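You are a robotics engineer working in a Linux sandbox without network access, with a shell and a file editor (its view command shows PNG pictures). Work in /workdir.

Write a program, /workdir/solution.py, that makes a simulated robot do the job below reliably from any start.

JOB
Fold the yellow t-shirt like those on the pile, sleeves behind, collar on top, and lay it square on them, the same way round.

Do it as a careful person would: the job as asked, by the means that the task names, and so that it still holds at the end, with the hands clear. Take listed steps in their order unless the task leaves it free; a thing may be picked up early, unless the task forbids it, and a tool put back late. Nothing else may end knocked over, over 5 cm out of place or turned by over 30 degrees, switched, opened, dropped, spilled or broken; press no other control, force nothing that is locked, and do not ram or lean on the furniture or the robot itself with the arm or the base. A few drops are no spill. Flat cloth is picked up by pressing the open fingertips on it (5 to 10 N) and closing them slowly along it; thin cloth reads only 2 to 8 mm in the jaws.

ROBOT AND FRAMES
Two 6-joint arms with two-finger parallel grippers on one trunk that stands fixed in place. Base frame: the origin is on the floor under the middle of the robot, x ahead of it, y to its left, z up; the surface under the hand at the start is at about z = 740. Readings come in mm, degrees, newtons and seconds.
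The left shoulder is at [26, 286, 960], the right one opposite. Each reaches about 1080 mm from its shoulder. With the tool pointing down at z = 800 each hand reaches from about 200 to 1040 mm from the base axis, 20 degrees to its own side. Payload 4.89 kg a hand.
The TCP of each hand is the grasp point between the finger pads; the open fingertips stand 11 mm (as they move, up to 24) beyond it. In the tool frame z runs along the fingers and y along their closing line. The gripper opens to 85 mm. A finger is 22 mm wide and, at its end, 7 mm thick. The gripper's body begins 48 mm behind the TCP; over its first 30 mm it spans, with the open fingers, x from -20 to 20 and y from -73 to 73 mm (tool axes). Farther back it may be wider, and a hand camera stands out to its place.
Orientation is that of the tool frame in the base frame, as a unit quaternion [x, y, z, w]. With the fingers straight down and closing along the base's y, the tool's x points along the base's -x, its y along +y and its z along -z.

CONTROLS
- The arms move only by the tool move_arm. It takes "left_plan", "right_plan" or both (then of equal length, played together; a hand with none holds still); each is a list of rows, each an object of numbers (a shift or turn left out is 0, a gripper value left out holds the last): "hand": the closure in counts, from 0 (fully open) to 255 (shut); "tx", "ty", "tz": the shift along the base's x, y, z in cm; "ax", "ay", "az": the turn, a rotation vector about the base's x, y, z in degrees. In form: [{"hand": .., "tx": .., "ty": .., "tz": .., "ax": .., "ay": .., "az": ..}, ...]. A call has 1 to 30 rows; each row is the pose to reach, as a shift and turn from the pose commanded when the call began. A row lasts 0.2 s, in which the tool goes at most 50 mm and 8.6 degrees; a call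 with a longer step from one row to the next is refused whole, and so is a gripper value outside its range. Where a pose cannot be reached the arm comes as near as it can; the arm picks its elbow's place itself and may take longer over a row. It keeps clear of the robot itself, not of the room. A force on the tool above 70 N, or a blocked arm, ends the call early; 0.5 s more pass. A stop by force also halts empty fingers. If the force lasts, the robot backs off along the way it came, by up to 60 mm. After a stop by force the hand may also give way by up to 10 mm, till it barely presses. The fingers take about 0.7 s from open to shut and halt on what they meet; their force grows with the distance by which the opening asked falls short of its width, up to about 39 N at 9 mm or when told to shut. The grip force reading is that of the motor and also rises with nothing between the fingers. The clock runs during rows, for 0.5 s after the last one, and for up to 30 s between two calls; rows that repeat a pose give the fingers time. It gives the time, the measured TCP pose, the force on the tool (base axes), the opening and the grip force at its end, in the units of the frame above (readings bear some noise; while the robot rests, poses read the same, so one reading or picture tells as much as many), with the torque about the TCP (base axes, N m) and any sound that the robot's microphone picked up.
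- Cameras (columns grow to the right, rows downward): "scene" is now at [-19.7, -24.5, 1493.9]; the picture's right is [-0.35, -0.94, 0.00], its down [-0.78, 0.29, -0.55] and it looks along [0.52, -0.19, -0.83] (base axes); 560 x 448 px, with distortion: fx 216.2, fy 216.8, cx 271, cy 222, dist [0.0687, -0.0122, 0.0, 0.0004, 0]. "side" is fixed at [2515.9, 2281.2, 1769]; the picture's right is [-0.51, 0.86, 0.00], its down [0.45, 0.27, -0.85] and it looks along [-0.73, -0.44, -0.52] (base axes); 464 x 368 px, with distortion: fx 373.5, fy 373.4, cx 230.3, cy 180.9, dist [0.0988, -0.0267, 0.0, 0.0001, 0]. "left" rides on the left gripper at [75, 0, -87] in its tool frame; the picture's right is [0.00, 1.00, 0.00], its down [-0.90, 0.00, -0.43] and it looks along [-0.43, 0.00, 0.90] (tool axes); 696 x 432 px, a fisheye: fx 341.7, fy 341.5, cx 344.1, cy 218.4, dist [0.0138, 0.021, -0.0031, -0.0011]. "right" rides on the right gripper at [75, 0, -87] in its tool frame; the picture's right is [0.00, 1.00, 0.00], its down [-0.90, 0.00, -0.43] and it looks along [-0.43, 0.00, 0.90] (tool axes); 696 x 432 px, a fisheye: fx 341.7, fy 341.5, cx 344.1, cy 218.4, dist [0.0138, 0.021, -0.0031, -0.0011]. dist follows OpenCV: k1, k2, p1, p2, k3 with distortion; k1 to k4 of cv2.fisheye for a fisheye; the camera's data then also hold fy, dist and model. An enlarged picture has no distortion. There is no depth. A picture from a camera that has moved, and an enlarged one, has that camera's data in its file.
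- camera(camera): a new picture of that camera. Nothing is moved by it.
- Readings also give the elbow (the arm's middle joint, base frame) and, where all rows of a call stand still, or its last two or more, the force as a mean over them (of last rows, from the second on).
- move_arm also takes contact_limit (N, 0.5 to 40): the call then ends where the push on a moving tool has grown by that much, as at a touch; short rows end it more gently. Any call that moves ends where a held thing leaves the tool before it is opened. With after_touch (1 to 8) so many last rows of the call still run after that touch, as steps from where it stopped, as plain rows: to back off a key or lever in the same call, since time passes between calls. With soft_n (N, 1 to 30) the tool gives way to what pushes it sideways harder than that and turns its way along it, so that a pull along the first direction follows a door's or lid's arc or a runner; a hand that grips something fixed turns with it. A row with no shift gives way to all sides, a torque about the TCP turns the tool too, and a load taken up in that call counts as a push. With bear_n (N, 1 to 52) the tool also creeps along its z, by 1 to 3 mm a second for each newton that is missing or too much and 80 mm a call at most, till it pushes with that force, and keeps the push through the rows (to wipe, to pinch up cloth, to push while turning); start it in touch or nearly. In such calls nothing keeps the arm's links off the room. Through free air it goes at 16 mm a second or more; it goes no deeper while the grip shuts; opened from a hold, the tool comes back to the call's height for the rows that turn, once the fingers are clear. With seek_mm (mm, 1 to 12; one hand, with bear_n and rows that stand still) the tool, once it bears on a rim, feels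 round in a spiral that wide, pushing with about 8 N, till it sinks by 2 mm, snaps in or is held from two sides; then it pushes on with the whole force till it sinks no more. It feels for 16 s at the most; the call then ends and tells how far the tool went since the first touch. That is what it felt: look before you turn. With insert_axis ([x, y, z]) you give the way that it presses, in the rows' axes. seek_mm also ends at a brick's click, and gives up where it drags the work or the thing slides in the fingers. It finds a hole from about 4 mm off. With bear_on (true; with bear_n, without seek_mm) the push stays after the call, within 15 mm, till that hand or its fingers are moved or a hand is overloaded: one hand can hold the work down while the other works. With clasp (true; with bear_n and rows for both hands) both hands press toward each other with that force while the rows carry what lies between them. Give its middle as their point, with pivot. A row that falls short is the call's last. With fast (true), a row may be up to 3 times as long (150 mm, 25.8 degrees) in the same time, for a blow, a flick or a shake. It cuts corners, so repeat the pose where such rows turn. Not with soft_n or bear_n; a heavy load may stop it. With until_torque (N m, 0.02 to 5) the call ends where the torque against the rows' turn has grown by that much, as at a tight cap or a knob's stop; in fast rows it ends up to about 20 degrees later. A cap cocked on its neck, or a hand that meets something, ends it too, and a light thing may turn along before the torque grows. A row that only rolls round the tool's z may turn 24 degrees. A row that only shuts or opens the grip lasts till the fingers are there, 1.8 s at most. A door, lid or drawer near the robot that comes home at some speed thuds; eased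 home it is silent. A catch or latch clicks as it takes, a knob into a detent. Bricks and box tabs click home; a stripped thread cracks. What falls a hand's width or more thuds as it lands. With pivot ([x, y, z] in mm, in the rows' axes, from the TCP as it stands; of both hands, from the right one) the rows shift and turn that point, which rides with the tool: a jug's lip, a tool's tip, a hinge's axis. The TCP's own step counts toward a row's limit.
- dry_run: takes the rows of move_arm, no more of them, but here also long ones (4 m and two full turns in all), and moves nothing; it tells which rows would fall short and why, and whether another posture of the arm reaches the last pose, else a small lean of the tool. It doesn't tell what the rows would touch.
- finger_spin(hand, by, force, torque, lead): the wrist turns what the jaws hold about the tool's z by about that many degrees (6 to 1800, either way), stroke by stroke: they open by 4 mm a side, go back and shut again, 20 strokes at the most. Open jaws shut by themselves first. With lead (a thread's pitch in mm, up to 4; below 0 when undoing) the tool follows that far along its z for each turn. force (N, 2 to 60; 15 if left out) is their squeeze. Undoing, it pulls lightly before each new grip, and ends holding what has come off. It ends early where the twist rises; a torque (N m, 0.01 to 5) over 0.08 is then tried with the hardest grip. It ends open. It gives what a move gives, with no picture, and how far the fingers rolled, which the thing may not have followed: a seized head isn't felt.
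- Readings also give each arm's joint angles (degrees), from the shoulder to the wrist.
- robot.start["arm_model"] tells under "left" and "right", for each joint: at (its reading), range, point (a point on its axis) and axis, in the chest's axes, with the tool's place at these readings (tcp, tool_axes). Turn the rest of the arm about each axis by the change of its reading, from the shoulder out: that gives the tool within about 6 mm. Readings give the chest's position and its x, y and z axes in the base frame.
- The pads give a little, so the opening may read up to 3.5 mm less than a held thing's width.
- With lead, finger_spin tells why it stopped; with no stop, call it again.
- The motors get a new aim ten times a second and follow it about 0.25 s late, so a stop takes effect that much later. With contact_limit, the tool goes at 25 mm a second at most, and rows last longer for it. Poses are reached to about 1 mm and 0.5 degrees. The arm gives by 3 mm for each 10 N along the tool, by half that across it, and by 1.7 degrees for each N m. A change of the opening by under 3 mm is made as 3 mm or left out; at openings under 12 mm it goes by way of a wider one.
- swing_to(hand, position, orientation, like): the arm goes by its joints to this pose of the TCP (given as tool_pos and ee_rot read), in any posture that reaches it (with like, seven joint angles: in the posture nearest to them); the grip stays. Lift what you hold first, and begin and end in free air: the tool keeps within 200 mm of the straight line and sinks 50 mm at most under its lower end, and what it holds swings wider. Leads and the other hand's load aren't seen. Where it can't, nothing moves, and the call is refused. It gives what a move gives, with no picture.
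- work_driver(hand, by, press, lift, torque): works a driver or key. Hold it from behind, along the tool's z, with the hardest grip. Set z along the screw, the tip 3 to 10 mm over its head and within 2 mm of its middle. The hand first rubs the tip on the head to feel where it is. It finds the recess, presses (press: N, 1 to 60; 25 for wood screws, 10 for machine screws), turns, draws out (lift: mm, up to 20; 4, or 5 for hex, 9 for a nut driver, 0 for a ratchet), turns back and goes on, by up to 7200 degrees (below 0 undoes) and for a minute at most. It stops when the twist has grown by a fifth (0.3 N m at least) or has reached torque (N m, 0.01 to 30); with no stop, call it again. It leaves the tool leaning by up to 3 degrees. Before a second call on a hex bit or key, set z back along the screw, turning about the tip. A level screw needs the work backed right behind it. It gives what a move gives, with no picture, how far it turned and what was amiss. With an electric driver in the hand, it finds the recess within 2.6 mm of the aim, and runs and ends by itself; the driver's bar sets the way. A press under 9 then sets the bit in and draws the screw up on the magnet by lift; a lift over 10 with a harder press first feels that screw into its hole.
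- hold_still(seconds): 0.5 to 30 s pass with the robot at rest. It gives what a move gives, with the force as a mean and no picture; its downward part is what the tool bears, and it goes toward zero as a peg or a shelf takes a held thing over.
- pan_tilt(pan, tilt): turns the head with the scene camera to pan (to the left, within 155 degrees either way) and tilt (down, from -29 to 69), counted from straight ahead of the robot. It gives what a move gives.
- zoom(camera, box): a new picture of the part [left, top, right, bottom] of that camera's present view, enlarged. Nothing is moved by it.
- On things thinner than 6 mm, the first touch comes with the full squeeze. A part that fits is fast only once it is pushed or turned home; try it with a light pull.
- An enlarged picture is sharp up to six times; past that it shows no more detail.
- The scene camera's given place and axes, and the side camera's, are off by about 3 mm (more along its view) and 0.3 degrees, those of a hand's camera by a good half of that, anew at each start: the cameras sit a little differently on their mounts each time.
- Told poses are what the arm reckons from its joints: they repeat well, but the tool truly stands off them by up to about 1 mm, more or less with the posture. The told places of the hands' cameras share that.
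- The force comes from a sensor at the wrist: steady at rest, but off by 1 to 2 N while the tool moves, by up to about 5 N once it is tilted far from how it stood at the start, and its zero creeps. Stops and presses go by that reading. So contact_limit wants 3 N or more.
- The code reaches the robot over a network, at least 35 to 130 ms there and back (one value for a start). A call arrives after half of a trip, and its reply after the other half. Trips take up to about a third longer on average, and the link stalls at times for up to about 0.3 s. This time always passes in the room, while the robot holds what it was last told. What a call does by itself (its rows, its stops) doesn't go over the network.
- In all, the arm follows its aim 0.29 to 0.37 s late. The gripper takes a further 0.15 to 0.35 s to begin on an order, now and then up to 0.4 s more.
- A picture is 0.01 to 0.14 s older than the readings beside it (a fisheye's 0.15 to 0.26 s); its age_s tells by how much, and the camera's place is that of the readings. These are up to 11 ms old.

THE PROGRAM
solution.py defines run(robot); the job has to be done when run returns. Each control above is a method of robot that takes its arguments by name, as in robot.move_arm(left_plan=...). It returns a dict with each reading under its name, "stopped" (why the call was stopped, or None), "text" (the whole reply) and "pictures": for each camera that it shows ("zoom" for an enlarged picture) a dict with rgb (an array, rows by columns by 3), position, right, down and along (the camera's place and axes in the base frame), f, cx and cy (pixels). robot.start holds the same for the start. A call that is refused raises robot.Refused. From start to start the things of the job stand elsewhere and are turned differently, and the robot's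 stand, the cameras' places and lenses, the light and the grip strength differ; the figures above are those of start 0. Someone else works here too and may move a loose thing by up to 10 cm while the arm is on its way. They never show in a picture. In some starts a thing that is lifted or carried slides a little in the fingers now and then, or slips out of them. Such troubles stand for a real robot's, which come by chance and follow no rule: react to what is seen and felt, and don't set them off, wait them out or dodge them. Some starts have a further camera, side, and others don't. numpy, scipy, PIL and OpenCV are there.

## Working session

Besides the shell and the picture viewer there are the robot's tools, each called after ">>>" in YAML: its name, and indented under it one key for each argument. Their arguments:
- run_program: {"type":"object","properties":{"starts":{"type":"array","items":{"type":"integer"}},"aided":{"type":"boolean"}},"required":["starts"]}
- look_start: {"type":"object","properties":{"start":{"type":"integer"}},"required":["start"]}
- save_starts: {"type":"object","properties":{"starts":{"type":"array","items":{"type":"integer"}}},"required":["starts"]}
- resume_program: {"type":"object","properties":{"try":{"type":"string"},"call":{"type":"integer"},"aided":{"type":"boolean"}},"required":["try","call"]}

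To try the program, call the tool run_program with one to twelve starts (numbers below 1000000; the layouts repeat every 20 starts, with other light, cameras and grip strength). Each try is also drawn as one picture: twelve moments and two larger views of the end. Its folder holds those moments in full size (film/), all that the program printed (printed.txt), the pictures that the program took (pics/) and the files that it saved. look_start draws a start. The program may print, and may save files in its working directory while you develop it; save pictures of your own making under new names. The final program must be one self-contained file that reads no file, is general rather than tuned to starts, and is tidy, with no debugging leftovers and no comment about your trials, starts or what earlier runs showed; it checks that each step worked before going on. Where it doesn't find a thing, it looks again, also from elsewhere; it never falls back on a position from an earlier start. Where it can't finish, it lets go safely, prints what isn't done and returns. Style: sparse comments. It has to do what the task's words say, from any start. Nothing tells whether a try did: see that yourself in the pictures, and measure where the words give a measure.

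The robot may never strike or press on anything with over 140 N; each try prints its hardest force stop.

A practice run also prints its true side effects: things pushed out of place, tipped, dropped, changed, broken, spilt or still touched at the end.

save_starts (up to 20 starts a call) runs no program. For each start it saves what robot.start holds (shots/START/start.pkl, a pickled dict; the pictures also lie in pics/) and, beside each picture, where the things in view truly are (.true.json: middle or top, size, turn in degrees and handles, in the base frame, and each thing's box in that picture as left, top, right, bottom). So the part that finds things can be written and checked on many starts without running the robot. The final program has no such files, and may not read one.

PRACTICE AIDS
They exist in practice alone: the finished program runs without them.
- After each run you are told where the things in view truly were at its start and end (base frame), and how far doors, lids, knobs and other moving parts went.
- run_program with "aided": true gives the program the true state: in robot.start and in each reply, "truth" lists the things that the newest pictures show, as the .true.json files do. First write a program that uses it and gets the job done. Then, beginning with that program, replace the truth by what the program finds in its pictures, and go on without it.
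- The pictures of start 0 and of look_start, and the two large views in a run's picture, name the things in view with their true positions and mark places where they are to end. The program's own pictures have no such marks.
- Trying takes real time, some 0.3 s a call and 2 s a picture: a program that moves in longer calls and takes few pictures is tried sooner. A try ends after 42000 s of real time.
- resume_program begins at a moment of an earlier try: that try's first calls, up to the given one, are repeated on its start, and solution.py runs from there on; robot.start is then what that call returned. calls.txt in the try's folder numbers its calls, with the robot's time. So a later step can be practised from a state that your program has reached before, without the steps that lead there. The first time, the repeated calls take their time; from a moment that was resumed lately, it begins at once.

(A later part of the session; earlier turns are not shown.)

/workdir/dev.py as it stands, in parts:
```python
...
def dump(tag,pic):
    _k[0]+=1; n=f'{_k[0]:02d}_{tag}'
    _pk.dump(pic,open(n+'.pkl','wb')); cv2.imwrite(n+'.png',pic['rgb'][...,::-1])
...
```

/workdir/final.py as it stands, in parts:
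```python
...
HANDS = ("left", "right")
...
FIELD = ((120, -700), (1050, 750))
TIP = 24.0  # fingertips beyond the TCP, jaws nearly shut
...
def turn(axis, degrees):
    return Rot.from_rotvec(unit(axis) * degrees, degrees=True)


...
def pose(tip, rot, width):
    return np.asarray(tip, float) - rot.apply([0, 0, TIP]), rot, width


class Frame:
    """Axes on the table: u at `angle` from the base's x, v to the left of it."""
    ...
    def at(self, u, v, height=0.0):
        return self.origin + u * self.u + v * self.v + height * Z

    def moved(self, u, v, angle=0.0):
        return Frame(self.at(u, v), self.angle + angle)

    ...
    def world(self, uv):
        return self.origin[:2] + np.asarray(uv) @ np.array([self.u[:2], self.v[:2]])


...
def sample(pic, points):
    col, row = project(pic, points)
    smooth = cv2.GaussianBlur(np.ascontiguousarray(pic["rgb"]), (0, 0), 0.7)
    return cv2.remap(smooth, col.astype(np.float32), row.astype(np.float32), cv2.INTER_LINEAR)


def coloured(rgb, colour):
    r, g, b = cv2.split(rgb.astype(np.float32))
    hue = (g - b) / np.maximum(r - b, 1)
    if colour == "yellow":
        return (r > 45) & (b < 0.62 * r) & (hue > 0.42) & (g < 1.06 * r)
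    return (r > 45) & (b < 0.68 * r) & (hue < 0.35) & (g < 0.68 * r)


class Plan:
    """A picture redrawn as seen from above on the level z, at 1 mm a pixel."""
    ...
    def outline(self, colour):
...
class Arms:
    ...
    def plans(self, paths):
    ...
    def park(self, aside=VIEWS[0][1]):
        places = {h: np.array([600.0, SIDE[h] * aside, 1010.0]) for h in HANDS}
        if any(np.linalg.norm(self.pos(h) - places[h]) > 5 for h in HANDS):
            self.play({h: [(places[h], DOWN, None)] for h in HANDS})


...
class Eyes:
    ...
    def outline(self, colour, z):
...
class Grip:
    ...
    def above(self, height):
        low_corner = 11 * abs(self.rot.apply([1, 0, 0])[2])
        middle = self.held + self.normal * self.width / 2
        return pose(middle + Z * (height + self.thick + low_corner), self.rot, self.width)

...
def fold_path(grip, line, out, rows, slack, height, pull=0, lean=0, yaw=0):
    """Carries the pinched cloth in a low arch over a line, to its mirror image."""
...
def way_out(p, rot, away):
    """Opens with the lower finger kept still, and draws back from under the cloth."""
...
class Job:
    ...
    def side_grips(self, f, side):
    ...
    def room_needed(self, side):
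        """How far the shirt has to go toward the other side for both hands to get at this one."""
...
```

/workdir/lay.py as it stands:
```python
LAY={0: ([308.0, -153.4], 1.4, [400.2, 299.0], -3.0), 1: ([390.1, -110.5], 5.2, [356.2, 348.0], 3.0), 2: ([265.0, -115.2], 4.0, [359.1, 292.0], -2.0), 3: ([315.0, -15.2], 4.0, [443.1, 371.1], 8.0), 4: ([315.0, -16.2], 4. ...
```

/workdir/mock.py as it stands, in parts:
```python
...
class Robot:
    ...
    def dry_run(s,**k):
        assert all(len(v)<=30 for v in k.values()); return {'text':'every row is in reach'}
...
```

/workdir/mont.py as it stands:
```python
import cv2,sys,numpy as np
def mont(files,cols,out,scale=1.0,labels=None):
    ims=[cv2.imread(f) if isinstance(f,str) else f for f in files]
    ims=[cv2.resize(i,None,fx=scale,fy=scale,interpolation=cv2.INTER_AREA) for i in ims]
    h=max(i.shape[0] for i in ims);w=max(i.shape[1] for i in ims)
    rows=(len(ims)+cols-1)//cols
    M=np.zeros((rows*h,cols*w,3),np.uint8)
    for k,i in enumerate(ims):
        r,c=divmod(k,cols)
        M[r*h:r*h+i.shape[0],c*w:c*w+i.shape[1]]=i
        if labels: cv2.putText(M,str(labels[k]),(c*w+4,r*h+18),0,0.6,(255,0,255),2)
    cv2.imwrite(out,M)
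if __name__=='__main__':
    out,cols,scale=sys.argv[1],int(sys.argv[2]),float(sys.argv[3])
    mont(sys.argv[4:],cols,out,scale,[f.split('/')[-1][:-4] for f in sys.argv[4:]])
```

>>> run_program:
  starts: [20,21,24,27,29,32,33,34,36,37,38,39]

```text
start 20: the program ran to its end; ended at 119 s after 97 calls; force stops 0; side effects: none; picture: runs/012_start20/film.png
truly, at the start (base frame, mm): yellow t-shirt middle [528.0, -148.0, 742.0], its own corners (two of the hem, then the upper outer ends) [[755.0, 24.0, 742.0], [763.0, -309.0, 742.0], [420.0, -403.0, 743.0], [407.0, 101.0, 743.0]], the middle of its top edge [325.0, -153.0, 742.0], 100% lying open; jam jar middle [543.0, -509.0, 773.0], turned -90.0 degrees; jam jar middle [464.0, -552.0, 773.0], turned -90.0 degrees; jar clip middle [388.0, -514.0, 760.0], turned -84.0 degrees; folded t-shirt middle [514.0, 293.0, 771.0], turned -93.0 degrees; jam jar middle [543.0, -595.0, 773.0], turned -90.0 degrees; washing basket middle [790.0, 265.0, 777.0], turned -88.0 degrees; folded t-shirt middle [524.0, 294.0, 750.0], turned -95.0 degrees; jam jar middle [464.0, -638.0, 773.0], turned -90.0 degrees; jar clip middle [388.0, -610.0, 760.0], turned -94.0 degrees; jar clip middle [309.0, -562.0, 760.0], turned -97.0 degrees; jam jar middle [543.0, -681.0, 773.0], turned -90.0 degrees; jar clip middle [388.0, -706.0, 760.0], turned -81.0 degrees; jar clip middle [309.0, -658.0, 760.0], turned -87.0 degrees
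truly, at the end (base frame, mm): yellow t-shirt middle [507.0, 293.0, 797.0], its own corners (two of the hem, then the upper outer ends) [[559.0, 321.0, 790.0], [571.0, 274.0, 783.0], [555.0, 340.0, 791.0], [581.0, 242.0, 799.0]], the middle of its top edge [632.0, 276.0, 778.0], 28% lying open; folded t-shirt middle [514.0, 293.0, 771.0], turned -93.0 degrees; folded t-shirt middle [524.0, 294.0, 750.0], turned -95.0 degrees; jam jar middle [543.0, -509.0, 773.0], turned -90.0 degrees; washing basket middle [790.0, 265.0, 777.0], turned -88.0 degrees; jam jar middle [464.0, -552.0, 773.0], turned -90.0 degrees; jam jar middle [543.0, -595.0, 773.0], turned -90.0 degrees; jar clip middle [388.0, -514.0, 760.0], turned -84.0 degrees; jam jar middle [464.0, -638.0, 773.0], turned -90.0 degrees; jam jar middle [543.0, -681.0, 773.0], turned -90.0 degrees; jar clip middle [388.0, -610.0, 760.0], turned -94.0 degrees; jar clip middle [309.0, -562.0, 760.0], turned -97.0 degrees
The shirt measures 235 x 172 mm, the pile 220 x 178 mm; edges within 13 mm, turned by -2 degrees.

start 21: the program ran to its end; ended at 116 s after 98 calls; force stops 0; side effects: none; picture: runs/012_start21/film.png
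truly, at the start (base frame, mm): yellow t-shirt middle [609.0, -90.0, 742.0], its own corners (two of the hem, then the upper outer ends) [[825.0, 96.0, 742.0], [854.0, -235.0, 742.0], [517.0, -352.0, 743.0], [472.0, 151.0, 743.0]], the middle of its top edge [407.0, -108.0, 742.0], 100% lying open; jam jar middle [643.0, -459.0, 773.0], turned -90.0 degrees; jam jar middle [564.0, -502.0, 773.0], turned -90.0 degrees; folded t-shirt middle [470.0, 354.0, 771.0], turned -87.0 degrees; jar clip middle [488.0, -463.0, 760.0], turned -84.0 degrees; folded t-shirt middle [480.0, 359.0, 750.0], turned -90.0 degrees; washing basket middle [890.0, 315.0, 777.0], turned -88.0 degrees; jam jar middle [643.0, -545.0, 773.0], turned -90.0 degrees; jam jar middle [564.0, -588.0, 773.0], turned -90.0 degrees; jar clip middle [488.0, -560.0, 760.0], turned -94.0 degrees; jar clip middle [409.0, -512.0, 760.0], turned -97.0 degrees; jam jar middle [643.0, -631.0, 773.0], turned -90.0 degrees; jar clip middle [409.0, -608.0, 760.0], turned -87.0 degrees; jar clip middle [488.0, -656.0, 760.0], turned -81.0 degrees
truly, at the end (base frame, mm): yellow t-shirt middle [455.0, 355.0, 794.0], its own corners (two of the hem, then the upper outer ends) [[541.0, 401.0, 786.0], [547.0, 314.0, 786.0], [499.0, 406.0, 793.0], [504.0, 299.0, 798.0]], the middle of its top edge [574.0, 370.0, 783.0], 28% lying open; jam jar middle [643.0, -459.0, 773.0], turned -90.0 degrees; folded t-shirt middle [470.0, 354.0, 771.0], turned -87.0 degrees; folded t-shirt middle [480.0, 359.0, 750.0], turned -90.0 degrees; jam jar middle [564.0, -502.0, 773.0], turned -90.0 degrees; jar clip middle [488.0, -463.0, 760.0], turned -84.0 degrees; jam jar middle [643.0, -545.0, 773.0], turned -90.0 degrees;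 jam jar middle [564.0, -588.0, 773.0], turned -90.0 degrees; jar clip middle [488.0, -560.0, 760.0], turned -94.0 degrees; jar clip middle [409.0, -512.0, 760.0], turned -97.0 degrees; washing basket middle [890.0, 315.0, 777.0], turned -88.0 degrees; jam jar middle [643.0, -631.0, 773.0], turned -90.0 degrees; jar clip middle [409.0, -608.0, 760.0], turned -87.0 degrees; jar clip middle [488.0, -656.0, 760.0], turned -81.0 degrees
The shirt measures 232 x 179 mm, the pile 219 x 179 mm; edges within 7 mm, turned by 1 degrees.

start 24: the program ran to its end; ended at 108 s after 92 calls; force stops 0; side effects: none; picture: runs/012_start24/film.png
truly, at the start (base frame, mm): yellow t-shirt middle [534.0, 0.0, 742.0], its own corners (two of the hem, then the upper outer ends) [[753.0, 182.0, 742.0], [777.0, -150.0, 742.0], [437.0, -260.0, 743.0], [402.0, 243.0, 743.0]], the middle of its top edge [332.0, -15.0, 742.0], 100% lying open; jam jar middle [593.0, -409.0, 773.0], turned -90.0 degrees; folded t-shirt middle [528.0, 377.0, 771.0], turned -82.0 degrees; folded t-shirt middle [540.0, 387.0, 750.0], turned -85.0 degrees; jam jar middle [593.0, -495.0, 773.0], turned -90.0 degrees; jam jar middle [514.0, -452.0, 773.0], turned -90.0 degrees; jar clip middle [438.0, -414.0, 760.0], turned -84.0 degrees; jam jar middle [593.0, -581.0, 773.0], turned -90.0 degrees; jam jar middle [514.0, -538.0, 773.0], turned -90.0 degrees; washing basket middle [840.0, 365.0, 777.0], turned -88.0 degrees; jar clip middle [438.0, -510.0, 760.0], turned -94.0 degrees
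truly, at the end (base frame, mm): yellow t-shirt middle [529.0, 379.0, 797.0], its own corners (two of the hem, then the upper outer ends) [[613.0, 425.0, 789.0], [611.0, 356.0, 793.0], [573.0, 443.0, 810.0], [582.0, 337.0, 793.0]], the middle of its top edge [643.0, 392.0, 779.0], 27% lying open; jam jar middle [593.0, -409.0, 773.0], turned -90.0 degrees; folded t-shirt middle [528.0, 377.0, 771.0], turned -82.0 degrees; folded t-shirt middle [540.0, 387.0, 750.0], turned -85.0 degrees; jam jar middle [514.0, -452.0, 773.0], turned -90.0 degrees; jam jar middle [593.0, -495.0, 773.0], turned -90.0 degrees; jar clip middle [438.0, -414.0, 760.0], turned -84.0 degrees; jam jar middle [514.0, -538.0, 773.0], turned -90.0 degrees; jam jar middle [593.0, -581.0, 773.0], turned -90.0 degrees; jar clip middle [438.0, -510.0, 760.0], turned -94.0 degrees; washing basket middle [840.0, 365.0, 777.0], turned -88.0 degrees; jar clip middle [359.0, -462.0, 760.0], turned -97.0 degrees; jar clip middle [438.0, -606.0, 760.0], turned -81.0 degrees; jar clip middle [359.0, -558.0, 760.0], turned -87.0 degrees
The shirt measures 231 x 182 mm, the pile 225 x 183 mm; edges within 9 mm, turned by -1 degrees.

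start 27: the program ran to its end; ended at 113 s after 92 calls; force stops 0; side effects: none; picture: runs/012_start27/film.png
truly, at the start (base frame, mm): yellow t-shirt middle [584.0, 0.0, 742.0], its own corners (two of the hem, then the upper outer ends) [[803.0, 182.0, 742.0], [827.0, -150.0, 742.0], [487.0, -260.0, 743.0], [452.0, 243.0, 743.0]], the middle of its top edge [382.0, -15.0, 742.0], 100% lying open; folded t-shirt middle [522.0, 381.0, 771.0], turned -88.0 degrees; jam jar middle [643.0, -409.0, 773.0], turned -90.0 degrees; folded t-shirt middle [532.0, 386.0, 750.0], turned -91.0 degrees; jam jar middle [564.0, -452.0, 773.0], turned -90.0 degrees; jar clip middle [488.0, -414.0, 760.0], turned -84.0 degrees; jam jar middle [643.0, -495.0, 773.0], turned -90.0 degrees; washing basket middle [890.0, 365.0, 777.0], turned -88.0 degrees; jar clip middle [409.0, -462.0, 760.0], turned -97.0 degrees; jar clip middle [488.0, -510.0, 760.0], turned -94.0 degrees; jam jar middle [564.0, -538.0, 773.0], turned -90.0 degrees
truly, at the end (base frame, mm): yellow t-shirt middle [519.0, 384.0, 796.0], its own corners (two of the hem, then the upper outer ends) [[586.0, 431.0, 784.0], [586.0, 330.0, 788.0], [587.0, 431.0, 801.0], [558.0, 348.0, 795.0]], the middle of its top edge [644.0, 386.0, 772.0], 28% lying open; jam jar middle [643.0, -409.0, 773.0], turned -90.0 degrees; folded t-shirt middle [522.0, 381.0, 771.0], turned -88.0 degrees; jam jar middle [564.0, -452.0, 773.0], turned -90.0 degrees; folded t-shirt middle [532.0, 386.0, 750.0], turned -91.0 degrees; jar clip middle [488.0, -414.0, 760.0], turned -84.0 degrees; jam jar middle [643.0, -495.0, 773.0], turned -90.0 degrees; jam jar middle [564.0, -538.0, 773.0], turned -90.0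 degrees; jar clip middle [488.0, -510.0, 760.0], turned -94.0 degrees; jar clip middle [409.0, -462.0, 760.0], turned -97.0 degrees; jam jar middle [643.0, -581.0, 773.0], turned -90.0 degrees; washing basket middle [890.0, 365.0, 777.0], turned -88.0 degrees; jar clip middle [409.0, -558.0, 760.0], turned -87.0 degrees; jar clip middle [488.0, -606.0, 760.0], turned -81.0 degrees
The shirt measures 238 x 177 mm, the pile 222 x 180 mm; edges within 12 mm, turned by -1 degrees.

start 29: the program ran to its end; ended at 113 s after 91 calls; force stops 0; side effects: none; picture: runs/012_start29/film.png
truly, at the start (base frame, mm): yellow t-shirt middle [634.0, 0.0, 742.0], its own corners (two of the hem, then the upper outer ends) [[853.0, 182.0, 742.0], [877.0, -150.0, 742.0], [537.0, -260.0, 743.0], [502.0, 243.0, 743.0]], the middle of its top edge [432.0, -15.0, 742.0], 100% lying open; folded t-shirt middle [623.0, 394.0, 771.0], turned -88.0 degrees; jam jar middle [693.0, -409.0, 773.0], turned -90.0 degrees; jar clip middle [538.0, -414.0, 760.0], turned -84.0 degrees; jam jar middle [614.0, -452.0, 773.0], turned -90.0 degrees; folded t-shirt middle [634.0, 399.0, 750.0], turned -90.0 degrees; jam jar middle [693.0, -495.0, 773.0], turned -90.0 degrees; jar clip middle [459.0, -462.0, 760.0], turned -97.0 degrees; jar clip middle [538.0, -510.0, 760.0], turned -94.0 degrees; jam jar middle [614.0, -538.0, 773.0], turned -90.0 degrees; jam jar middle [693.0, -581.0, 773.0], turned -90.0 degrees; washing basket middle [940.0, 365.0, 777.0], turned -88.0 degrees; jar clip middle [459.0, -558.0, 760.0], turned -87.0 degrees; jar clip middle [538.0, -606.0, 760.0], turned -81.0 degrees
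truly, at the end (base frame, mm): yellow t-shirt middle [616.0, 396.0, 796.0], its own corners (two of the hem, then the upper outer ends) [[702.0, 447.0, 794.0], [696.0, 363.0, 788.0], [654.0, 456.0, 801.0], [666.0, 334.0, 794.0]], the middle of its top edge [731.0, 397.0, 783.0], 26% lying open; folded t-shirt middle [623.0, 394.0, 771.0], turned -88.0 degrees; jam jar middle [693.0, -409.0, 773.0], turned -90.0 degrees; jam jar middle [614.0, -452.0, 773.0], turned -90.0 degrees; jar clip middle [538.0, -414.0, 760.0], turned -84.0 degrees; folded t-shirt middle [634.0, 399.0, 750.0], turned -90.0 degrees; jam jar middle [693.0, -495.0, 773.0], turned -90.0 degrees; jar clip middle [538.0, -510.0, 760.0], turned -94.0 degrees; jar clip middle [459.0, -462.0, 760.0], turned -97.0 degrees; jam jar middle [614.0, -538.0, 773.0], turned -90.0 degrees; jam jar middle [693.0, -581.0, 773.0], turned -90.0 degrees; jar clip middle [459.0, -558.0, 760.0], turned -87.0 degrees; jar clip middle [538.0, -606.0, 760.0], turned -81.0 degrees; washing basket middle [940.0, 365.0, 777.0], turned -88.0 degrees
The shirt measures 227 x 178 mm, the pile 223 x 181 mm; edges within 4 mm, turned by 2 degrees.

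start 32: the program ran to its end; ended at 112 s after 95 calls; force stops 0; side effects: none; picture: runs/012_start32/film.png
truly, at the start (base frame, mm): yellow t-shirt middle [544.0, -67.0, 742.0], its own corners (two of the hem, then the upper outer ends) [[755.0, 126.0, 742.0], [793.0, -205.0, 742.0], [459.0, -330.0, 743.0], [401.0, 171.0, 743.0]], the middle of its top edge [343.0, -90.0, 742.0], 100% lying open; jam jar middle [593.0, -409.0, 773.0], turned -90.0 degrees; jam jar middle [593.0, -495.0, 773.0], turned -90.0 degrees; jam jar middle [514.0, -452.0, 773.0], turned -90.0 degrees; jam jar middle [593.0, -581.0, 773.0], turned -90.0 degrees; jam jar middle [514.0, -538.0, 773.0], turned -90.0 degrees; jar clip middle [438.0, -414.0, 760.0], turned -84.0 degrees; folded t-shirt middle [422.0, 374.0, 771.0], turned -98.0 degrees; folded t-shirt middle [432.0, 371.0, 750.0], turned -100.0 degrees; jar clip middle [438.0, -510.0, 760.0], turned -94.0 degrees; jar clip middle [359.0, -462.0, 760.0], turned -97.0 degrees; jar clip middle [438.0, -606.0, 760.0], turned -81.0 degrees
truly, at the end (base frame, mm): yellow t-shirt middle [417.0, 371.0, 796.0], its own corners (two of the hem, then the upper outer ends) [[509.0, 398.0, 793.0], [491.0, 320.0, 788.0], [490.0, 414.0, 806.0], [460.0, 311.0, 802.0]], the middle of its top edge [532.0, 347.0, 781.0], 27% lying open; jam jar middle [593.0, -409.0, 773.0], turned -90.0 degrees; jam jar middle [514.0, -452.0, 773.0], turned -90.0 degrees; jam jar middle [593.0, -495.0, 773.0], turned -90.0 degrees; folded t-shirt middle [420.0, 374.0, 771.0], turned -98.0 degrees; jar clip middle [438.0, -414.0, 760.0], turned -84.0 degrees; folded t-shirt middle [430.0, 371.0, 750.0], turned -101.0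 degrees; jam jar middle [514.0, -538.0, 773.0], turned -90.0 degrees; jam jar middle [593.0, -581.0, 773.0], turned -90.0 degrees; jar clip middle [438.0, -510.0, 760.0], turned -94.0 degrees; washing basket middle [840.0, 365.0, 777.0], turned -88.0 degrees; jar clip middle [359.0, -462.0, 760.0], turned -97.0 degrees; jar clip middle [438.0, -606.0, 760.0], turned -81.0 degrees; jar clip middle [359.0, -558.0, 760.0], turned -87.0 degrees
The shirt measures 227 x 180 mm, the pile 224 x 182 mm; edges within 8 mm, turned by -2 degrees.

start 33: the program ran to its end; ended at 48 s after 46 calls; force stops 0; side effects: none; picture: runs/012_start33/film.png
truly, at the start (base frame, mm): yellow t-shirt middle [589.0, -148.0, 742.0], its own corners (two of the hem, then the upper outer ends) [[804.0, 40.0, 742.0], [835.0, -292.0, 742.0], [498.0, -409.0, 743.0], [451.0, 93.0, 743.0]], the middle of its top edge [387.0, -166.0, 742.0], 100% lying open; jam jar middle [593.0, -509.0, 773.0], turned -90.0 degrees; jam jar middle [514.0, -552.0, 773.0], turned -90.0 degrees; jam jar middle [593.0, -595.0, 773.0], turned -90.0 degrees; jar clip middle [438.0, -514.0, 760.0], turned -84.0 degrees; jam jar middle [514.0, -638.0, 773.0], turned -90.0 degrees; jar clip middle [438.0, -610.0, 760.0], turned -94.0 degrees; jam jar middle [593.0, -681.0, 773.0], turned -90.0 degrees; folded t-shirt middle [499.0, 282.0, 771.0], turned -88.0 degrees; jar clip middle [359.0, -562.0, 760.0], turned -97.0 degrees; folded t-shirt middle [510.0, 287.0, 750.0], turned -90.0 degrees; jar clip middle [438.0, -706.0, 760.0], turned -81.0 degrees; jar clip middle [359.0, -658.0, 760.0], turned -87.0 degrees; washing basket middle [840.0, 265.0, 777.0], turned -88.0 degrees
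truly, at the end (base frame, mm): yellow t-shirt middle [590.0, -77.0, 744.0], its own corners (two of the hem, then the upper outer ends) [[806.0, -6.0, 757.0], [834.0, -181.0, 742.0], [497.0, -304.0, 742.0], [485.0, -120.0, 756.0]], the middle of its top edge [389.0, -60.0, 742.0], 77% lying open; jam jar middle [593.0, -509.0, 773.0], turned -90.0 degrees; jar clip middle [438.0, -514.0, 760.0], turned -84.0 degrees; jam jar middle [514.0, -552.0, 773.0], turned -90.0 degrees; jam jar middle [593.0, -595.0, 773.0], turned -90.0 degrees; jar clip middle [359.0, -562.0, 760.0], turned -97.0 degrees; jar clip middle [438.0, -610.0, 760.0], turned -94.0 degrees; jam jar middle [514.0, -638.0, 773.0], turned -90.0 degrees; napkin middle [1199.0, -69.0, 860.0], its own corners [[1355.0, -228.0, 861.0], [1357.0, 75.0, 861.0], [1053.0, 83.0, 861.0], [1051.0, -219.0, 861.0]], 100% lying open
Trying again: the shirt has been moved.
Stopped: a move ended 48 mm short. Not done: folding the sides in, folding the shirt across, laying it square on the pile.
The hands couldn't be cleared: a move ended 84 mm short.

start 34: the program ran to its end; ended at 119 s after 92 calls; force stops 0; side effects: none; picture: runs/012_start34/film.png
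truly, at the start (base frame, mm): yellow t-shirt middle [568.0, 45.0, 742.0], its own corners (two of the hem, then the upper outer ends) [[768.0, 248.0, 742.0], [824.0, -80.0, 742.0], [497.0, -223.0, 743.0], [412.0, 274.0, 743.0]], the middle of its top edge [368.0, 11.0, 742.0], 100% lying open; folded t-shirt middle [529.0, 469.0, 771.0], turned -86.0 degrees; jam jar middle [643.0, -309.0, 773.0], turned -90.0 degrees; folded t-shirt middle [541.0, 476.0, 750.0], turned -88.0 degrees; jam jar middle [564.0, -352.0, 773.0], turned -90.0 degrees; jam jar middle [643.0, -395.0, 773.0], turned -90.0 degrees; jar clip middle [488.0, -314.0, 760.0], turned -84.0 degrees; jam jar middle [564.0, -438.0, 773.0], turned -90.0 degrees; jam jar middle [643.0, -481.0, 773.0], turned -90.0 degrees; jar clip middle [488.0, -410.0, 760.0], turned -94.0 degrees; jar clip middle [409.0, -362.0, 760.0], turned -97.0 degrees; jar clip middle [488.0, -506.0, 760.0], turned -81.0 degrees; jar clip middle [409.0, -458.0, 760.0], turned -87.0 degrees
truly, at the end (base frame, mm): yellow t-shirt middle [521.0, 472.0, 798.0], its own corners (two of the hem, then the upper outer ends) [[599.0, 504.0, 786.0], [594.0, 440.0, 788.0], [571.0, 536.0, 808.0], [583.0, 425.0, 801.0]], the middle of its top edge [643.0, 480.0, 782.0], 26% lying open; jam jar middle [564.0, -352.0, 773.0], turned -90.0 degrees; jam jar middle [643.0, -309.0, 773.0], turned -90.0 degrees; jam jar middle [643.0, -395.0, 773.0], turned -90.0 degrees; jam jar middle [564.0, -438.0, 773.0], turned -90.0 degrees; jar clip middle [488.0, -314.0, 760.0], turned -84.0 degrees; jar clip middle [488.0, -410.0, 760.0], turned -94.0 degrees; jam jar middle [643.0, -481.0, 773.0], turned -90.0 degrees; folded t-shirt middle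 [529.0, 469.0, 771.0], turned -86.0 degrees; folded t-shirt middle [541.0, 476.0, 750.0], turned -88.0 degrees; jar clip middle [409.0, -362.0, 760.0], turned -97.0 degrees; jar clip middle [488.0, -506.0, 760.0], turned -81.0 degrees; jar clip middle [409.0, -458.0, 760.0], turned -87.0 degrees; washing basket middle [890.0, 465.0, 777.0], turned -88.0 degrees; cooker rack middle [520.0, -680.0, 761.0], turned -90.0 degrees; leaflet middle [819.0, -680.0, 873.0], turned -90.0 degrees
The shirt measures 228 x 168 mm, the pile 220 x 178 mm; edges within 6 mm, turned by -1 degrees.

start 36: the program ran to its end; ended at 53 s after 47 calls; force stops 0; side effects: none; picture: runs/012_start36/film.png
truly, at the start (base frame, mm): yellow t-shirt middle [645.0, -53.0, 742.0], its own corners (two of the hem, then the upper outer ends) [[876.0, 114.0, 742.0], [877.0, -219.0, 742.0], [531.0, -306.0, 743.0], [530.0, 199.0, 743.0]], the middle of its top edge [442.0, -53.0, 742.0], 100% lying open; folded t-shirt middle [659.0, 362.0, 771.0], turned -94.0 degrees; folded t-shirt middle [669.0, 361.0, 750.0], turned -97.0 degrees; jam jar middle [693.0, -409.0, 773.0], turned -90.0 degrees; jar clip middle [538.0, -414.0, 760.0], turned -84.0 degrees; jam jar middle [614.0, -452.0, 773.0], turned -90.0 degrees; jam jar middle [693.0, -495.0, 773.0], turned -90.0 degrees; jar clip middle [459.0, -462.0, 760.0], turned -97.0 degrees; jar clip middle [538.0, -510.0, 760.0], turned -94.0 degrees; jam jar middle [614.0, -538.0, 773.0], turned -90.0 degrees
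truly, at the end (base frame, mm): yellow t-shirt middle [650.0, -14.0, 745.0], its own corners (two of the hem, then the upper outer ends) [[876.0, 111.0, 747.0], [877.0, -51.0, 758.0], [539.0, 26.0, 755.0], [541.0, 197.0, 742.0]], the middle of its top edge [448.0, -51.0, 742.0], 75% lying open; folded t-shirt middle [659.0, 362.0, 771.0], turned -94.0 degrees; jam jar middle [693.0, -409.0, 773.0], turned -90.0 degrees; jam jar middle [614.0, -452.0, 773.0], turned -90.0 degrees; jar clip middle [538.0, -414.0, 760.0], turned -84.0 degrees; folded t-shirt middle [669.0, 361.0, 750.0], turned -97.0 degrees; jam jar middle [693.0, -495.0, 773.0], turned -90.0 degrees; jar clip middle [538.0, -510.0, 760.0], turned -94.0 degrees; jar clip middle [459.0, -462.0, 760.0], turned -97.0 degrees; jam jar middle [614.0, -538.0, 773.0], turned -90.0 degrees; jam jar middle [693.0, -581.0, 773.0], turned -90.0 degrees; jar clip middle [459.0, -558.0, 760.0], turned -87.0 degrees; jar clip middle [538.0, -606.0, 760.0], turned -81.0 degrees; washing basket middle [940.0, 365.0, 777.0], turned -88.0 degrees
Stopped: a place is out of the arms' reach. Not done: folding the sides in, folding the shirt across, laying it square on the pile.

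start 37: the program ran to its end; ended at 113 s after 89 calls; force stops 0; side effects: none; picture: runs/012_start37/film.png
truly, at the start (base frame, mm): yellow t-shirt middle [559.0, 63.0, 742.0], its own corners (two of the hem, then the upper outer ends) [[778.0, 246.0, 742.0], [802.0, -87.0, 742.0], [463.0, -197.0, 742.0], [426.0, 306.0, 742.0]], the middle of its top edge [357.0, 48.0, 742.0], 100% lying open; folded t-shirt middle [516.0, 494.0, 771.0], turned -87.0 degrees; jam jar middle [593.0, -309.0, 773.0], turned -90.0 degrees; folded t-shirt middle [526.0, 499.0, 750.0], turned -90.0 degrees; jam jar middle [514.0, -352.0, 773.0], turned -90.0 degrees; jam jar middle [593.0, -395.0, 773.0], turned -90.0 degrees; jar clip middle [438.0, -314.0, 760.0], turned -84.0 degrees; jam jar middle [514.0, -438.0, 773.0], turned -90.0 degrees; washing basket middle [840.0, 465.0, 777.0], turned -88.0 degrees; jam jar middle [593.0, -481.0, 773.0], turned -90.0 degrees; jar clip middle [438.0, -410.0, 760.0], turned -94.0 degrees; jar clip middle [359.0, -362.0, 760.0], turned -97.0 degrees
truly, at the end (base frame, mm): yellow t-shirt middle [510.0, 492.0, 795.0], its own corners (two of the hem, then the upper outer ends) [[599.0, 548.0, 788.0], [591.0, 459.0, 788.0], [560.0, 548.0, 804.0], [558.0, 438.0, 798.0]], the middle of its top edge [631.0, 491.0, 782.0], 28% lying open; jam jar middle [593.0, -309.0, 773.0], turned -90.0 degrees; jam jar middle [593.0, -395.0, 773.0], turned -90.0 degrees; jam jar middle [514.0, -352.0, 773.0], turned -90.0 degrees; jam jar middle [514.0, -438.0, 773.0], turned -90.0 degrees; jam jar middle [593.0, -481.0, 773.0], turned -90.0 degrees; jar clip middle [438.0, -314.0, 760.0], turned -84.0 degrees;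 folded t-shirt middle [516.0, 494.0, 771.0], turned -87.0 degrees; jar clip middle [438.0, -410.0, 760.0], turned -94.0 degrees; folded t-shirt middle [526.0, 499.0, 750.0], turned -90.0 degrees; jar clip middle [438.0, -506.0, 760.0], turned -81.0 degrees; jar clip middle [359.0, -362.0, 760.0], turned -97.0 degrees; jar clip middle [359.0, -458.0, 760.0], turned -87.0 degrees; washing basket middle [840.0, 465.0, 777.0], turned -88.0 degrees; leaflet middle [769.0, -680.0, 873.0], turned -90.0 degrees
Stopped: a move ended 82 mm short. Not done: laying it square on the pile.

start 38: the program ran to its end; ended at 113 s after 94 calls; force stops 0; side effects: none; picture: runs/012_start38/film.png
truly, at the start (base frame, mm): yellow t-shirt middle [534.0, 50.0, 742.0], its own corners (two of the hem, then the upper outer ends) [[753.0, 232.0, 742.0], [777.0, -100.0, 742.0], [437.0, -210.0, 743.0], [402.0, 293.0, 743.0]], the middle of its top edge [332.0, 35.0, 742.0], 100% lying open; folded t-shirt middle [514.0, 406.0, 771.0], turned -79.0 degrees; folded t-shirt middle [525.0, 419.0, 750.0], turned -81.0 degrees; washing basket middle [840.0, 415.0, 777.0], turned -88.0 degrees; jam jar middle [593.0, -359.0, 773.0], turned -90.0 degrees; jar clip middle [438.0, -364.0, 760.0], turned -84.0 degrees; jam jar middle [514.0, -402.0, 773.0], turned -90.0 degrees; jam jar middle [593.0, -445.0, 773.0], turned -90.0 degrees; jar clip middle [359.0, -412.0, 760.0], turned -97.0 degrees; jar clip middle [438.0, -460.0, 760.0], turned -94.0 degrees; jam jar middle [514.0, -488.0, 773.0], turned -90.0 degrees
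truly, at the end (base frame, mm): yellow t-shirt middle [515.0, 404.0, 796.0], its own corners (two of the hem, then the upper outer ends) [[577.0, 445.0, 791.0], [585.0, 371.0, 787.0], [581.0, 454.0, 798.0], [572.0, 368.0, 789.0]], the middle of its top edge [627.0, 430.0, 767.0], 28% lying open; jam jar middle [593.0, -359.0, 773.0], turned -90.0 degrees; jam jar middle [514.0, -402.0, 773.0], turned -90.0 degrees; jam jar middle [593.0, -445.0, 773.0], turned -90.0 degrees; folded t-shirt middle [507.0, 406.0, 771.0], turned -78.0 degrees; folded t-shirt middle [518.0, 418.0, 750.0], turned -81.0 degrees; jam jar middle [514.0, -488.0, 773.0], turned -90.0 degrees; jar clip middle [438.0, -364.0, 760.0], turned -84.0 degrees; jam jar middle [593.0, -531.0, 773.0], turned -90.0 degrees; jar clip middle [438.0, -460.0, 760.0], turned -94.0 degrees; jar clip middle [359.0, -412.0, 760.0], turned -97.0 degrees; washing basket middle [840.0, 415.0, 777.0], turned -88.0 degrees; jar clip middle [438.0, -556.0, 760.0], turned -81.0 degrees; jar clip middle [359.0, -508.0, 760.0], turned -87.0 degrees
The shirt measures 230 x 188 mm, the pile 227 x 184 mm; edges within 9 mm, turned by -2 degrees.

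start 39: the program ran to its end; ended at 116 s after 93 calls; force stops 0; side effects: none; picture: runs/012_start39/film.png
truly, at the start (base frame, mm): yellow t-shirt middle [513.0, -17.0, 742.0], its own corners (two of the hem, then the upper outer ends) [[730.0, 168.0, 742.0], [757.0, -163.0, 742.0], [419.0, -277.0, 743.0], [378.0, 226.0, 743.0]], the middle of its top edge [311.0, -33.0, 742.0], 100% lying open; washing basket middle [790.0, 415.0, 777.0], turned -88.0 degrees; folded t-shirt middle [466.0, 426.0, 771.0], turned -96.0 degrees; folded t-shirt middle [475.0, 423.0, 750.0], turned -98.0 degrees; jam jar middle [543.0, -359.0, 773.0], turned -90.0 degrees; jam jar middle [464.0, -402.0, 773.0], turned -90.0 degrees; jar clip middle [388.0, -364.0, 760.0], turned -84.0 degrees; jam jar middle [543.0, -445.0, 773.0], turned -90.0 degrees; jam jar middle [464.0, -488.0, 773.0], turned -90.0 degrees; jar clip middle [388.0, -460.0, 760.0], turned -94.0 degrees; jar clip middle [309.0, -412.0, 760.0], turned -97.0 degrees
truly, at the end (base frame, mm): yellow t-shirt middle [461.0, 436.0, 797.0], its own corners (two of the hem, then the upper outer ends) [[536.0, 484.0, 783.0], [528.0, 394.0, 785.0], [490.0, 452.0, 798.0], [524.0, 385.0, 789.0]], the middle of its top edge [583.0, 435.0, 781.0], 28% lying open; jam jar middle [543.0, -359.0, 773.0], turned -90.0 degrees; jam jar middle [543.0, -445.0, 773.0], turned -90.0 degrees; jam jar middle [464.0, -402.0, 773.0], turned -90.0 degrees; folded t-shirt middle [466.0, 426.0, 771.0], turned -96.0 degrees; folded t-shirt middle [475.0, 423.0, 750.0], turned -98.0 degrees; jam jar middle [464.0, -488.0, 773.0], turned -90.0 degrees; jam jar middle [543.0, -531.0, 773.0], turned -90.0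 degrees; washing basket middle [790.0, 415.0, 777.0], turned -88.0 degrees; jar clip middle [388.0, -364.0, 760.0], turned -84.0 degrees; jar clip middle [388.0, -460.0, 760.0], turned -94.0 degrees; jar clip middle [309.0, -412.0, 760.0], turned -97.0 degrees; jar clip middle [388.0, -556.0, 760.0], turned -81.0 degrees; jar clip middle [309.0, -508.0, 760.0], turned -87.0 degrees
The shirt measures 235 x 178 mm, the pile 223 x 181 mm; edges within 18 mm, turned by 3 degrees.
```

```bash
cd /workdir; cat > m5.py <<'E'
"""final top view with the true pile box, and the head's views after each fold"""
import sys,glob,json
from final import *
from mont import mont
from lay import LAY
def load(p):
    d=json.load(open(p)); d={k:(np.array(v) if k in('position','right','down','along') else v) for k,v in d.items()}
    d['rgb']=cv2.imread(p[:-5]+'.png')[...,::-1].copy(); return d
def pics(run,s,cam): return [p for p in sorted(glob.glob(f'runs/{run}_start{s}/pics/*_{cam}.json')) if '/000_' not in p]
def ortho(pic,f,z,u0,u1,half):
    V,U=np.meshgrid(np.arange(half,-half,-1.),np.arange(u1,u0,-1.))
    return np.ascontiguousarray(sample(pic,f.at(U[...,None],V[...,None],z-740))[...,::-1])
if __name__=='__main__':
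  run=sys.argv[1]; A=[];L=[]
  for s in sys.argv[2].split(','):
    f=Frame(*LAY[int(s)%20][2:]); im=ortho(load(pics(run,s,'left')[-1]),f,798,-30,260,125)
    cv2.rectangle(im,(125-95,260-229),(125+94,260),(255,0,0),1); A.append(im);L.append(s)
  mont(A,6,'v/a.png',1,L)
E
python3 m5.py 012 20,21,24,27,29,32,34,38,39; cp v/a.png v/b.png; tail -8 runs/012_start33/calls.txt; tail -4 runs/012_start37/calls.txt; ls runs/012_start33/film runs/012_start33/pics | tr '\n' ' '
```

```text
39 37.3 s camera
40 37.8 s zoom
41 38.0 s camera
42 38.5 s zoom
43 42.5 s move_arm
44 42.6 s camera
45 45.0 s move_arm
46 47.7 s move_arm
86 103.8 s move_arm
87 105.5 s move_arm
88 107.8 s move_arm
89 112.8 s move_arm
runs/012_start33/film: 00_0s.png 01_3s.png 02_9s.png 03_15s.png 04_15s.png 05_20s.png 06_32s.png 07_37s.png 08_37s.png 09_38s.png 10_48s.png 11_48s.png  runs/012_start33/pics: 000_left.json 000_left.png 000_right.json 000_right.png 000_scene.json 000_scene.png 000_side.json 000_side.png 003_scene.json 003_scene.png 004_zoom.json 004_zoom.png 006_right.json 006_right.png 007_scene.json 007_scene.png 009_scene.json 009_scene.png 010_zoom.json 010_zoom.png 012_left.json 012_left.png 014_left.json 014_left.png 017_scene.json 017_scene.png 018_zoom.json 018_zoom.png 029_scene.json 029_scene.png 030_left.json 030_left.png 031_right.json 031_right.png 043_scene.json 043_scene.png 044_zoom.json 044_zoom.png 045_scene.json 045_scene.png 046_zoom.json 046_zoom.png 048_scene.json 048_scene.png 
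```

View /workdir/v/b.png

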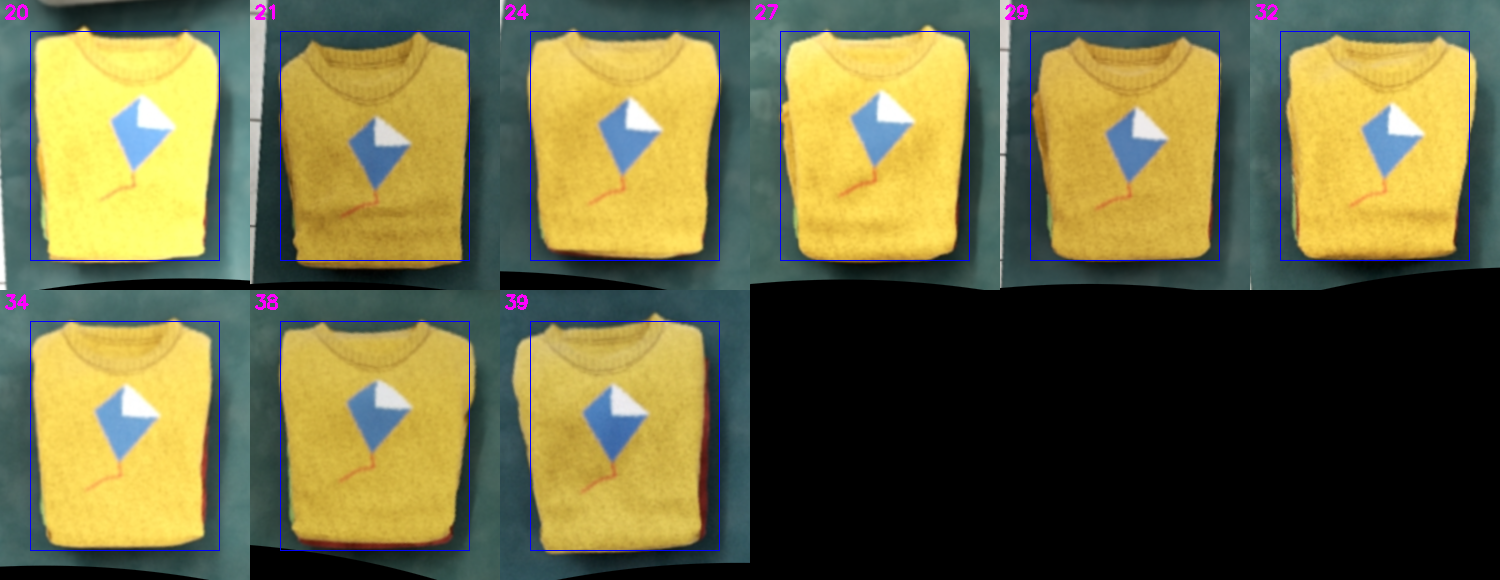

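```bash
cd /workdir; python3 mont.py v/a.png 3 0.9 runs/012_start33/pics/029_scene.png runs/012_start33/pics/045_scene.png runs/012_start33/pics/048_scene.png runs/012_start33/film/11_48s.png runs/012_start36/film/$(ls runs/012_start36/film | sed -n 10p) runs/012_start37/film/$(ls runs/012_start37/film | tail -1); cat runs/012_start33/calls.txt | sed -n 14,46p | tr '\n' ';'; echo; tail -14 runs/012_start36/calls.txt | tr '\n' ';'; cat runs/012_start33/pics/048_scene.json
```

```text
14 12.9 s camera;15 14.7 s move_arm;16 14.8 s camera;17 15.2 s zoom;18 15.5 s dry_run;19 15.6 s dry_run;20 15.8 s dry_run;21 15.9 s dry_run;22 16.0 s dry_run;23 16.2 s dry_run;24 16.3 s dry_run;25 16.4 s dry_run;26 16.6 s dry_run;27 19.6 s move_arm;28 19.8 s camera;29 20.1 s camera;30 20.2 s camera;31 21.7 s move_arm;32 23.2 s move_arm;33 25.4 s move_arm;34 28.2 s move_arm;35 28.4 s dry_run;36 31.6 s move_arm;37 34.5 s move_arm;38 37.1 s move_arm;39 37.3 s camera;40 37.8 s zoom;41 38.0 s camera;42 38.5 s zoom;43 42.5 s move_arm;44 42.6 s camera;45 45.0 s move_arm;46 47.7 s move_arm;
34 36.0 s zoom;35 40.3 s move_arm;36 40.5 s camera;37 40.8 s camera;38 41.0 s camera;39 43.3 s move_arm;40 44.6 s move_arm;41 46.8 s move_arm;42 47.0 s dry_run;43 47.1 s dry_run;44 47.2 s dry_run;45 47.4 s dry_run;46 50.0 s move_arm;47 53.1 s move_arm;{"position": [-11.0, 0.0, 1499.4], "right": [0.0002, -1.0, 0.0], "down": [-0.7888, -0.0002, -0.6146], "along": [0.6146, 0.0001, -0.7888], "f": 281.6, "cx": 271.0, "cy": 222.0, "fy": 282.3, "dist": [0.0687, -0.0122, 0.0, 0.0004, 0], "model": "radial", "age_s": 0.021}
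```

View /workdir/v/a.png

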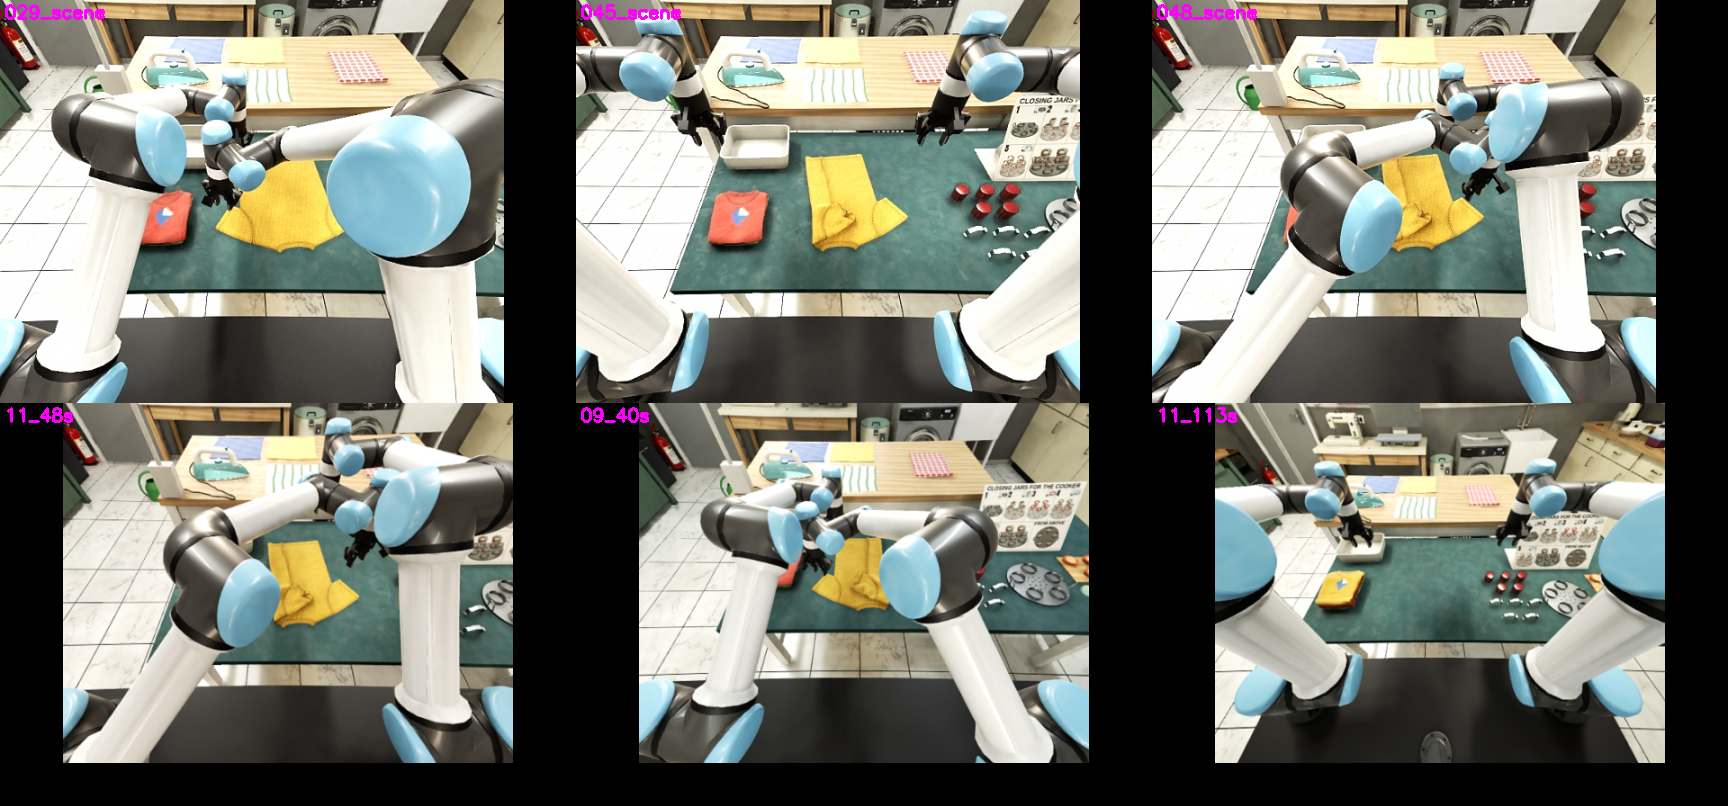

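```bash
cd /workdir; cat > t10.py <<'E'
from m5 import *
for s in (33,):
    o=Plan(load(f'runs/012_start{s}/pics/046_zoom.json'),743,*FIELD).outline('yellow')
    p=Plan(load(f'runs/012_start{s}/pics/048_scene.json'),745,*FIELD)
    m=cv2.morphologyEx(coloured(p.rgb,'yellow').astype('u1'),cv2.MORPH_OPEN,np.ones((7,7)))
    n,l,st,c=cv2.connectedComponentsWithStats(m)
    for i in range(1,n): print(st[i,4],(c[i]+p.low).round(),p.rgb[l==i].mean(0).round())
E
python3 t10.py
cat > dry2.py <<'E'

import pickle as _pk
def run(robot):
    j=Job(robot); A=j.arms; A.park(); res=[]
    class S: length=450; half=166; cuff=np.array([[111,258.],[203,204]])
    j.shirt=S
    def dry(tag,paths):
        t=robot.dry_run(**A.plans(paths))["text"]; res.append((tag,t)); return "every row is in reach" in t
    for i,(o,a,po,pa) in LAY.items():
        pf=Frame(po,pa)
        class P: frame=pf; width=180; length=222; outline=pf.world(np.array([[u,v] for u in range(0,222,5) for v in (-90,90)]))
        j.pile=P; j.frame=f0=Frame(o,a)
        room={s:j.room_needed(s) for s in(-1,1)}; first=-1 if room[-1]==0 else 1; tow=room[-first]
        res.append((('room',i),str((room,first,tow))))
        for n,side in enumerate((first,-first)):
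          for du,dv in ((0,0),(10,10),(10,-10)):
            f=f0.moved(du+5*n,dv+first*tow-first*6*n)
            hem,cuff=HANDS[::side]; out=side*f.v; line=f.at(0,side*84)
            for yaw,lean,hl,hy in ((10,53,0,0),(25,53,0,0),(40,53,0,0),(10,30,0,0),(10,53,15,0),(10,53,0,20),(10,53,0,-20),(10,53,-1,0)):
                g=j.side_grips(f,side)
                p={hem:fold_path(g[hem],line,out,7,.65,13,0,max(hl,0),side*hy),cuff:fold_path(g[cuff],line,out,7,.65,19,14,lean,side*yaw)}
                if hl<0: p[hem]=[pose(q[0]+q[1].apply([0,0,TIP]),turn(f.v,-15*(k+1)/7)*q[1],0) for k,q in enumerate(p[hem])]
                ok=dry(('side',i,n,side,du,dv,yaw,lean,hl,hy),{h:[g[h].above(100),g[h].above(0)]+p[h]+way_out(*p[h][-1][:2],-out)[-3::2] for h in g})
                if ok and (yaw,lean,hl,hy)==(10,53,0,0): break
    _pk.dump(res,open('dry.pkl','wb'))
E
(cat final.py; cat lay.py; cat dry2.py) > solution.py
```

```text
105862 [ 604. -105.] [235. 196.  77.]
420 [ 854. -219.] [56. 47. 32.]
226 [ 889. -173.] [59. 47. 31.]
```

>>> run_program:
  starts: [3]
  aided: true

```text
start 3: the program ran to its end; ended at 20 s after 224 calls; force stops 0; side effects: none; picture: runs/013_start3/film.png
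truly, at the start (base frame, mm): yellow t-shirt middle [534.0, 0.0, 742.0], its own corners (two of the hem, then the upper outer ends) [[753.0, 182.0, 742.0], [777.0, -150.0, 742.0], [437.0, -260.0, 743.0], [402.0, 243.0, 743.0]], the middle of its top edge [332.0, -14.0, 742.0], 100% lying open; jam jar middle [593.0, -409.0, 773.0], turned -90.0 degrees; jam jar middle [514.0, -452.0, 773.0], turned -90.0 degrees; jam jar middle [593.0, -495.0, 773.0], turned -90.0 degrees; folded t-shirt middle [556.0, 387.0, 771.0], turned -82.0 degrees; jar clip middle [438.0, -414.0, 760.0], turned -84.0 degrees; folded t-shirt middle [567.0, 397.0, 750.0], turned -85.0 degrees; jam jar middle [514.0, -538.0, 773.0], turned -90.0 degrees; jam jar middle [593.0, -581.0, 773.0], turned -90.0 degrees; jar clip middle [438.0, -510.0, 760.0], turned -94.0 degrees; jar clip middle [359.0, -462.0, 760.0], turned -97.0 degrees; jar clip middle [438.0, -606.0, 760.0], turned -81.0 degrees; jar clip middle [359.0, -558.0, 760.0], turned -87.0 degrees; washing basket middle [840.0, 365.0, 777.0], turned -88.0 degrees
truly, at the end (base frame, mm): yellow t-shirt middle [534.0, 0.0, 742.0], its own corners (two of the hem, then the upper outer ends) [[753.0, 182.0, 742.0], [777.0, -150.0, 742.0], [437.0, -260.0, 743.0], [402.0, 243.0, 743.0]], the middle of its top edge [332.0, -14.0, 742.0], 100% lying open; jam jar middle [593.0, -409.0, 773.0], turned -90.0 degrees; folded t-shirt middle [556.0, 387.0, 771.0], turned -82.0 degrees; folded t-shirt middle [567.0, 397.0, 750.0], turned -85.0 degrees; jam jar middle [514.0, -452.0, 773.0], turned -90.0 degrees; jam jar middle [593.0, -495.0, 773.0], turned -90.0 degrees; jar clip middle [438.0, -414.0, 760.0], turned -84.0 degrees; jam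 jar middle [514.0, -538.0, 773.0], turned -90.0 degrees; jam jar middle [593.0, -581.0, 773.0], turned -90.0 degrees; jar clip middle [438.0, -510.0, 760.0], turned -94.0 degrees; washing basket middle [840.0, 365.0, 777.0], turned -88.0 degrees; jar clip middle [359.0, -462.0, 760.0], turned -97.0 degrees; jar clip middle [438.0, -606.0, 760.0], turned -81.0 degrees; jar clip middle [359.0, -558.0, 760.0], turned -87.0 degrees
```

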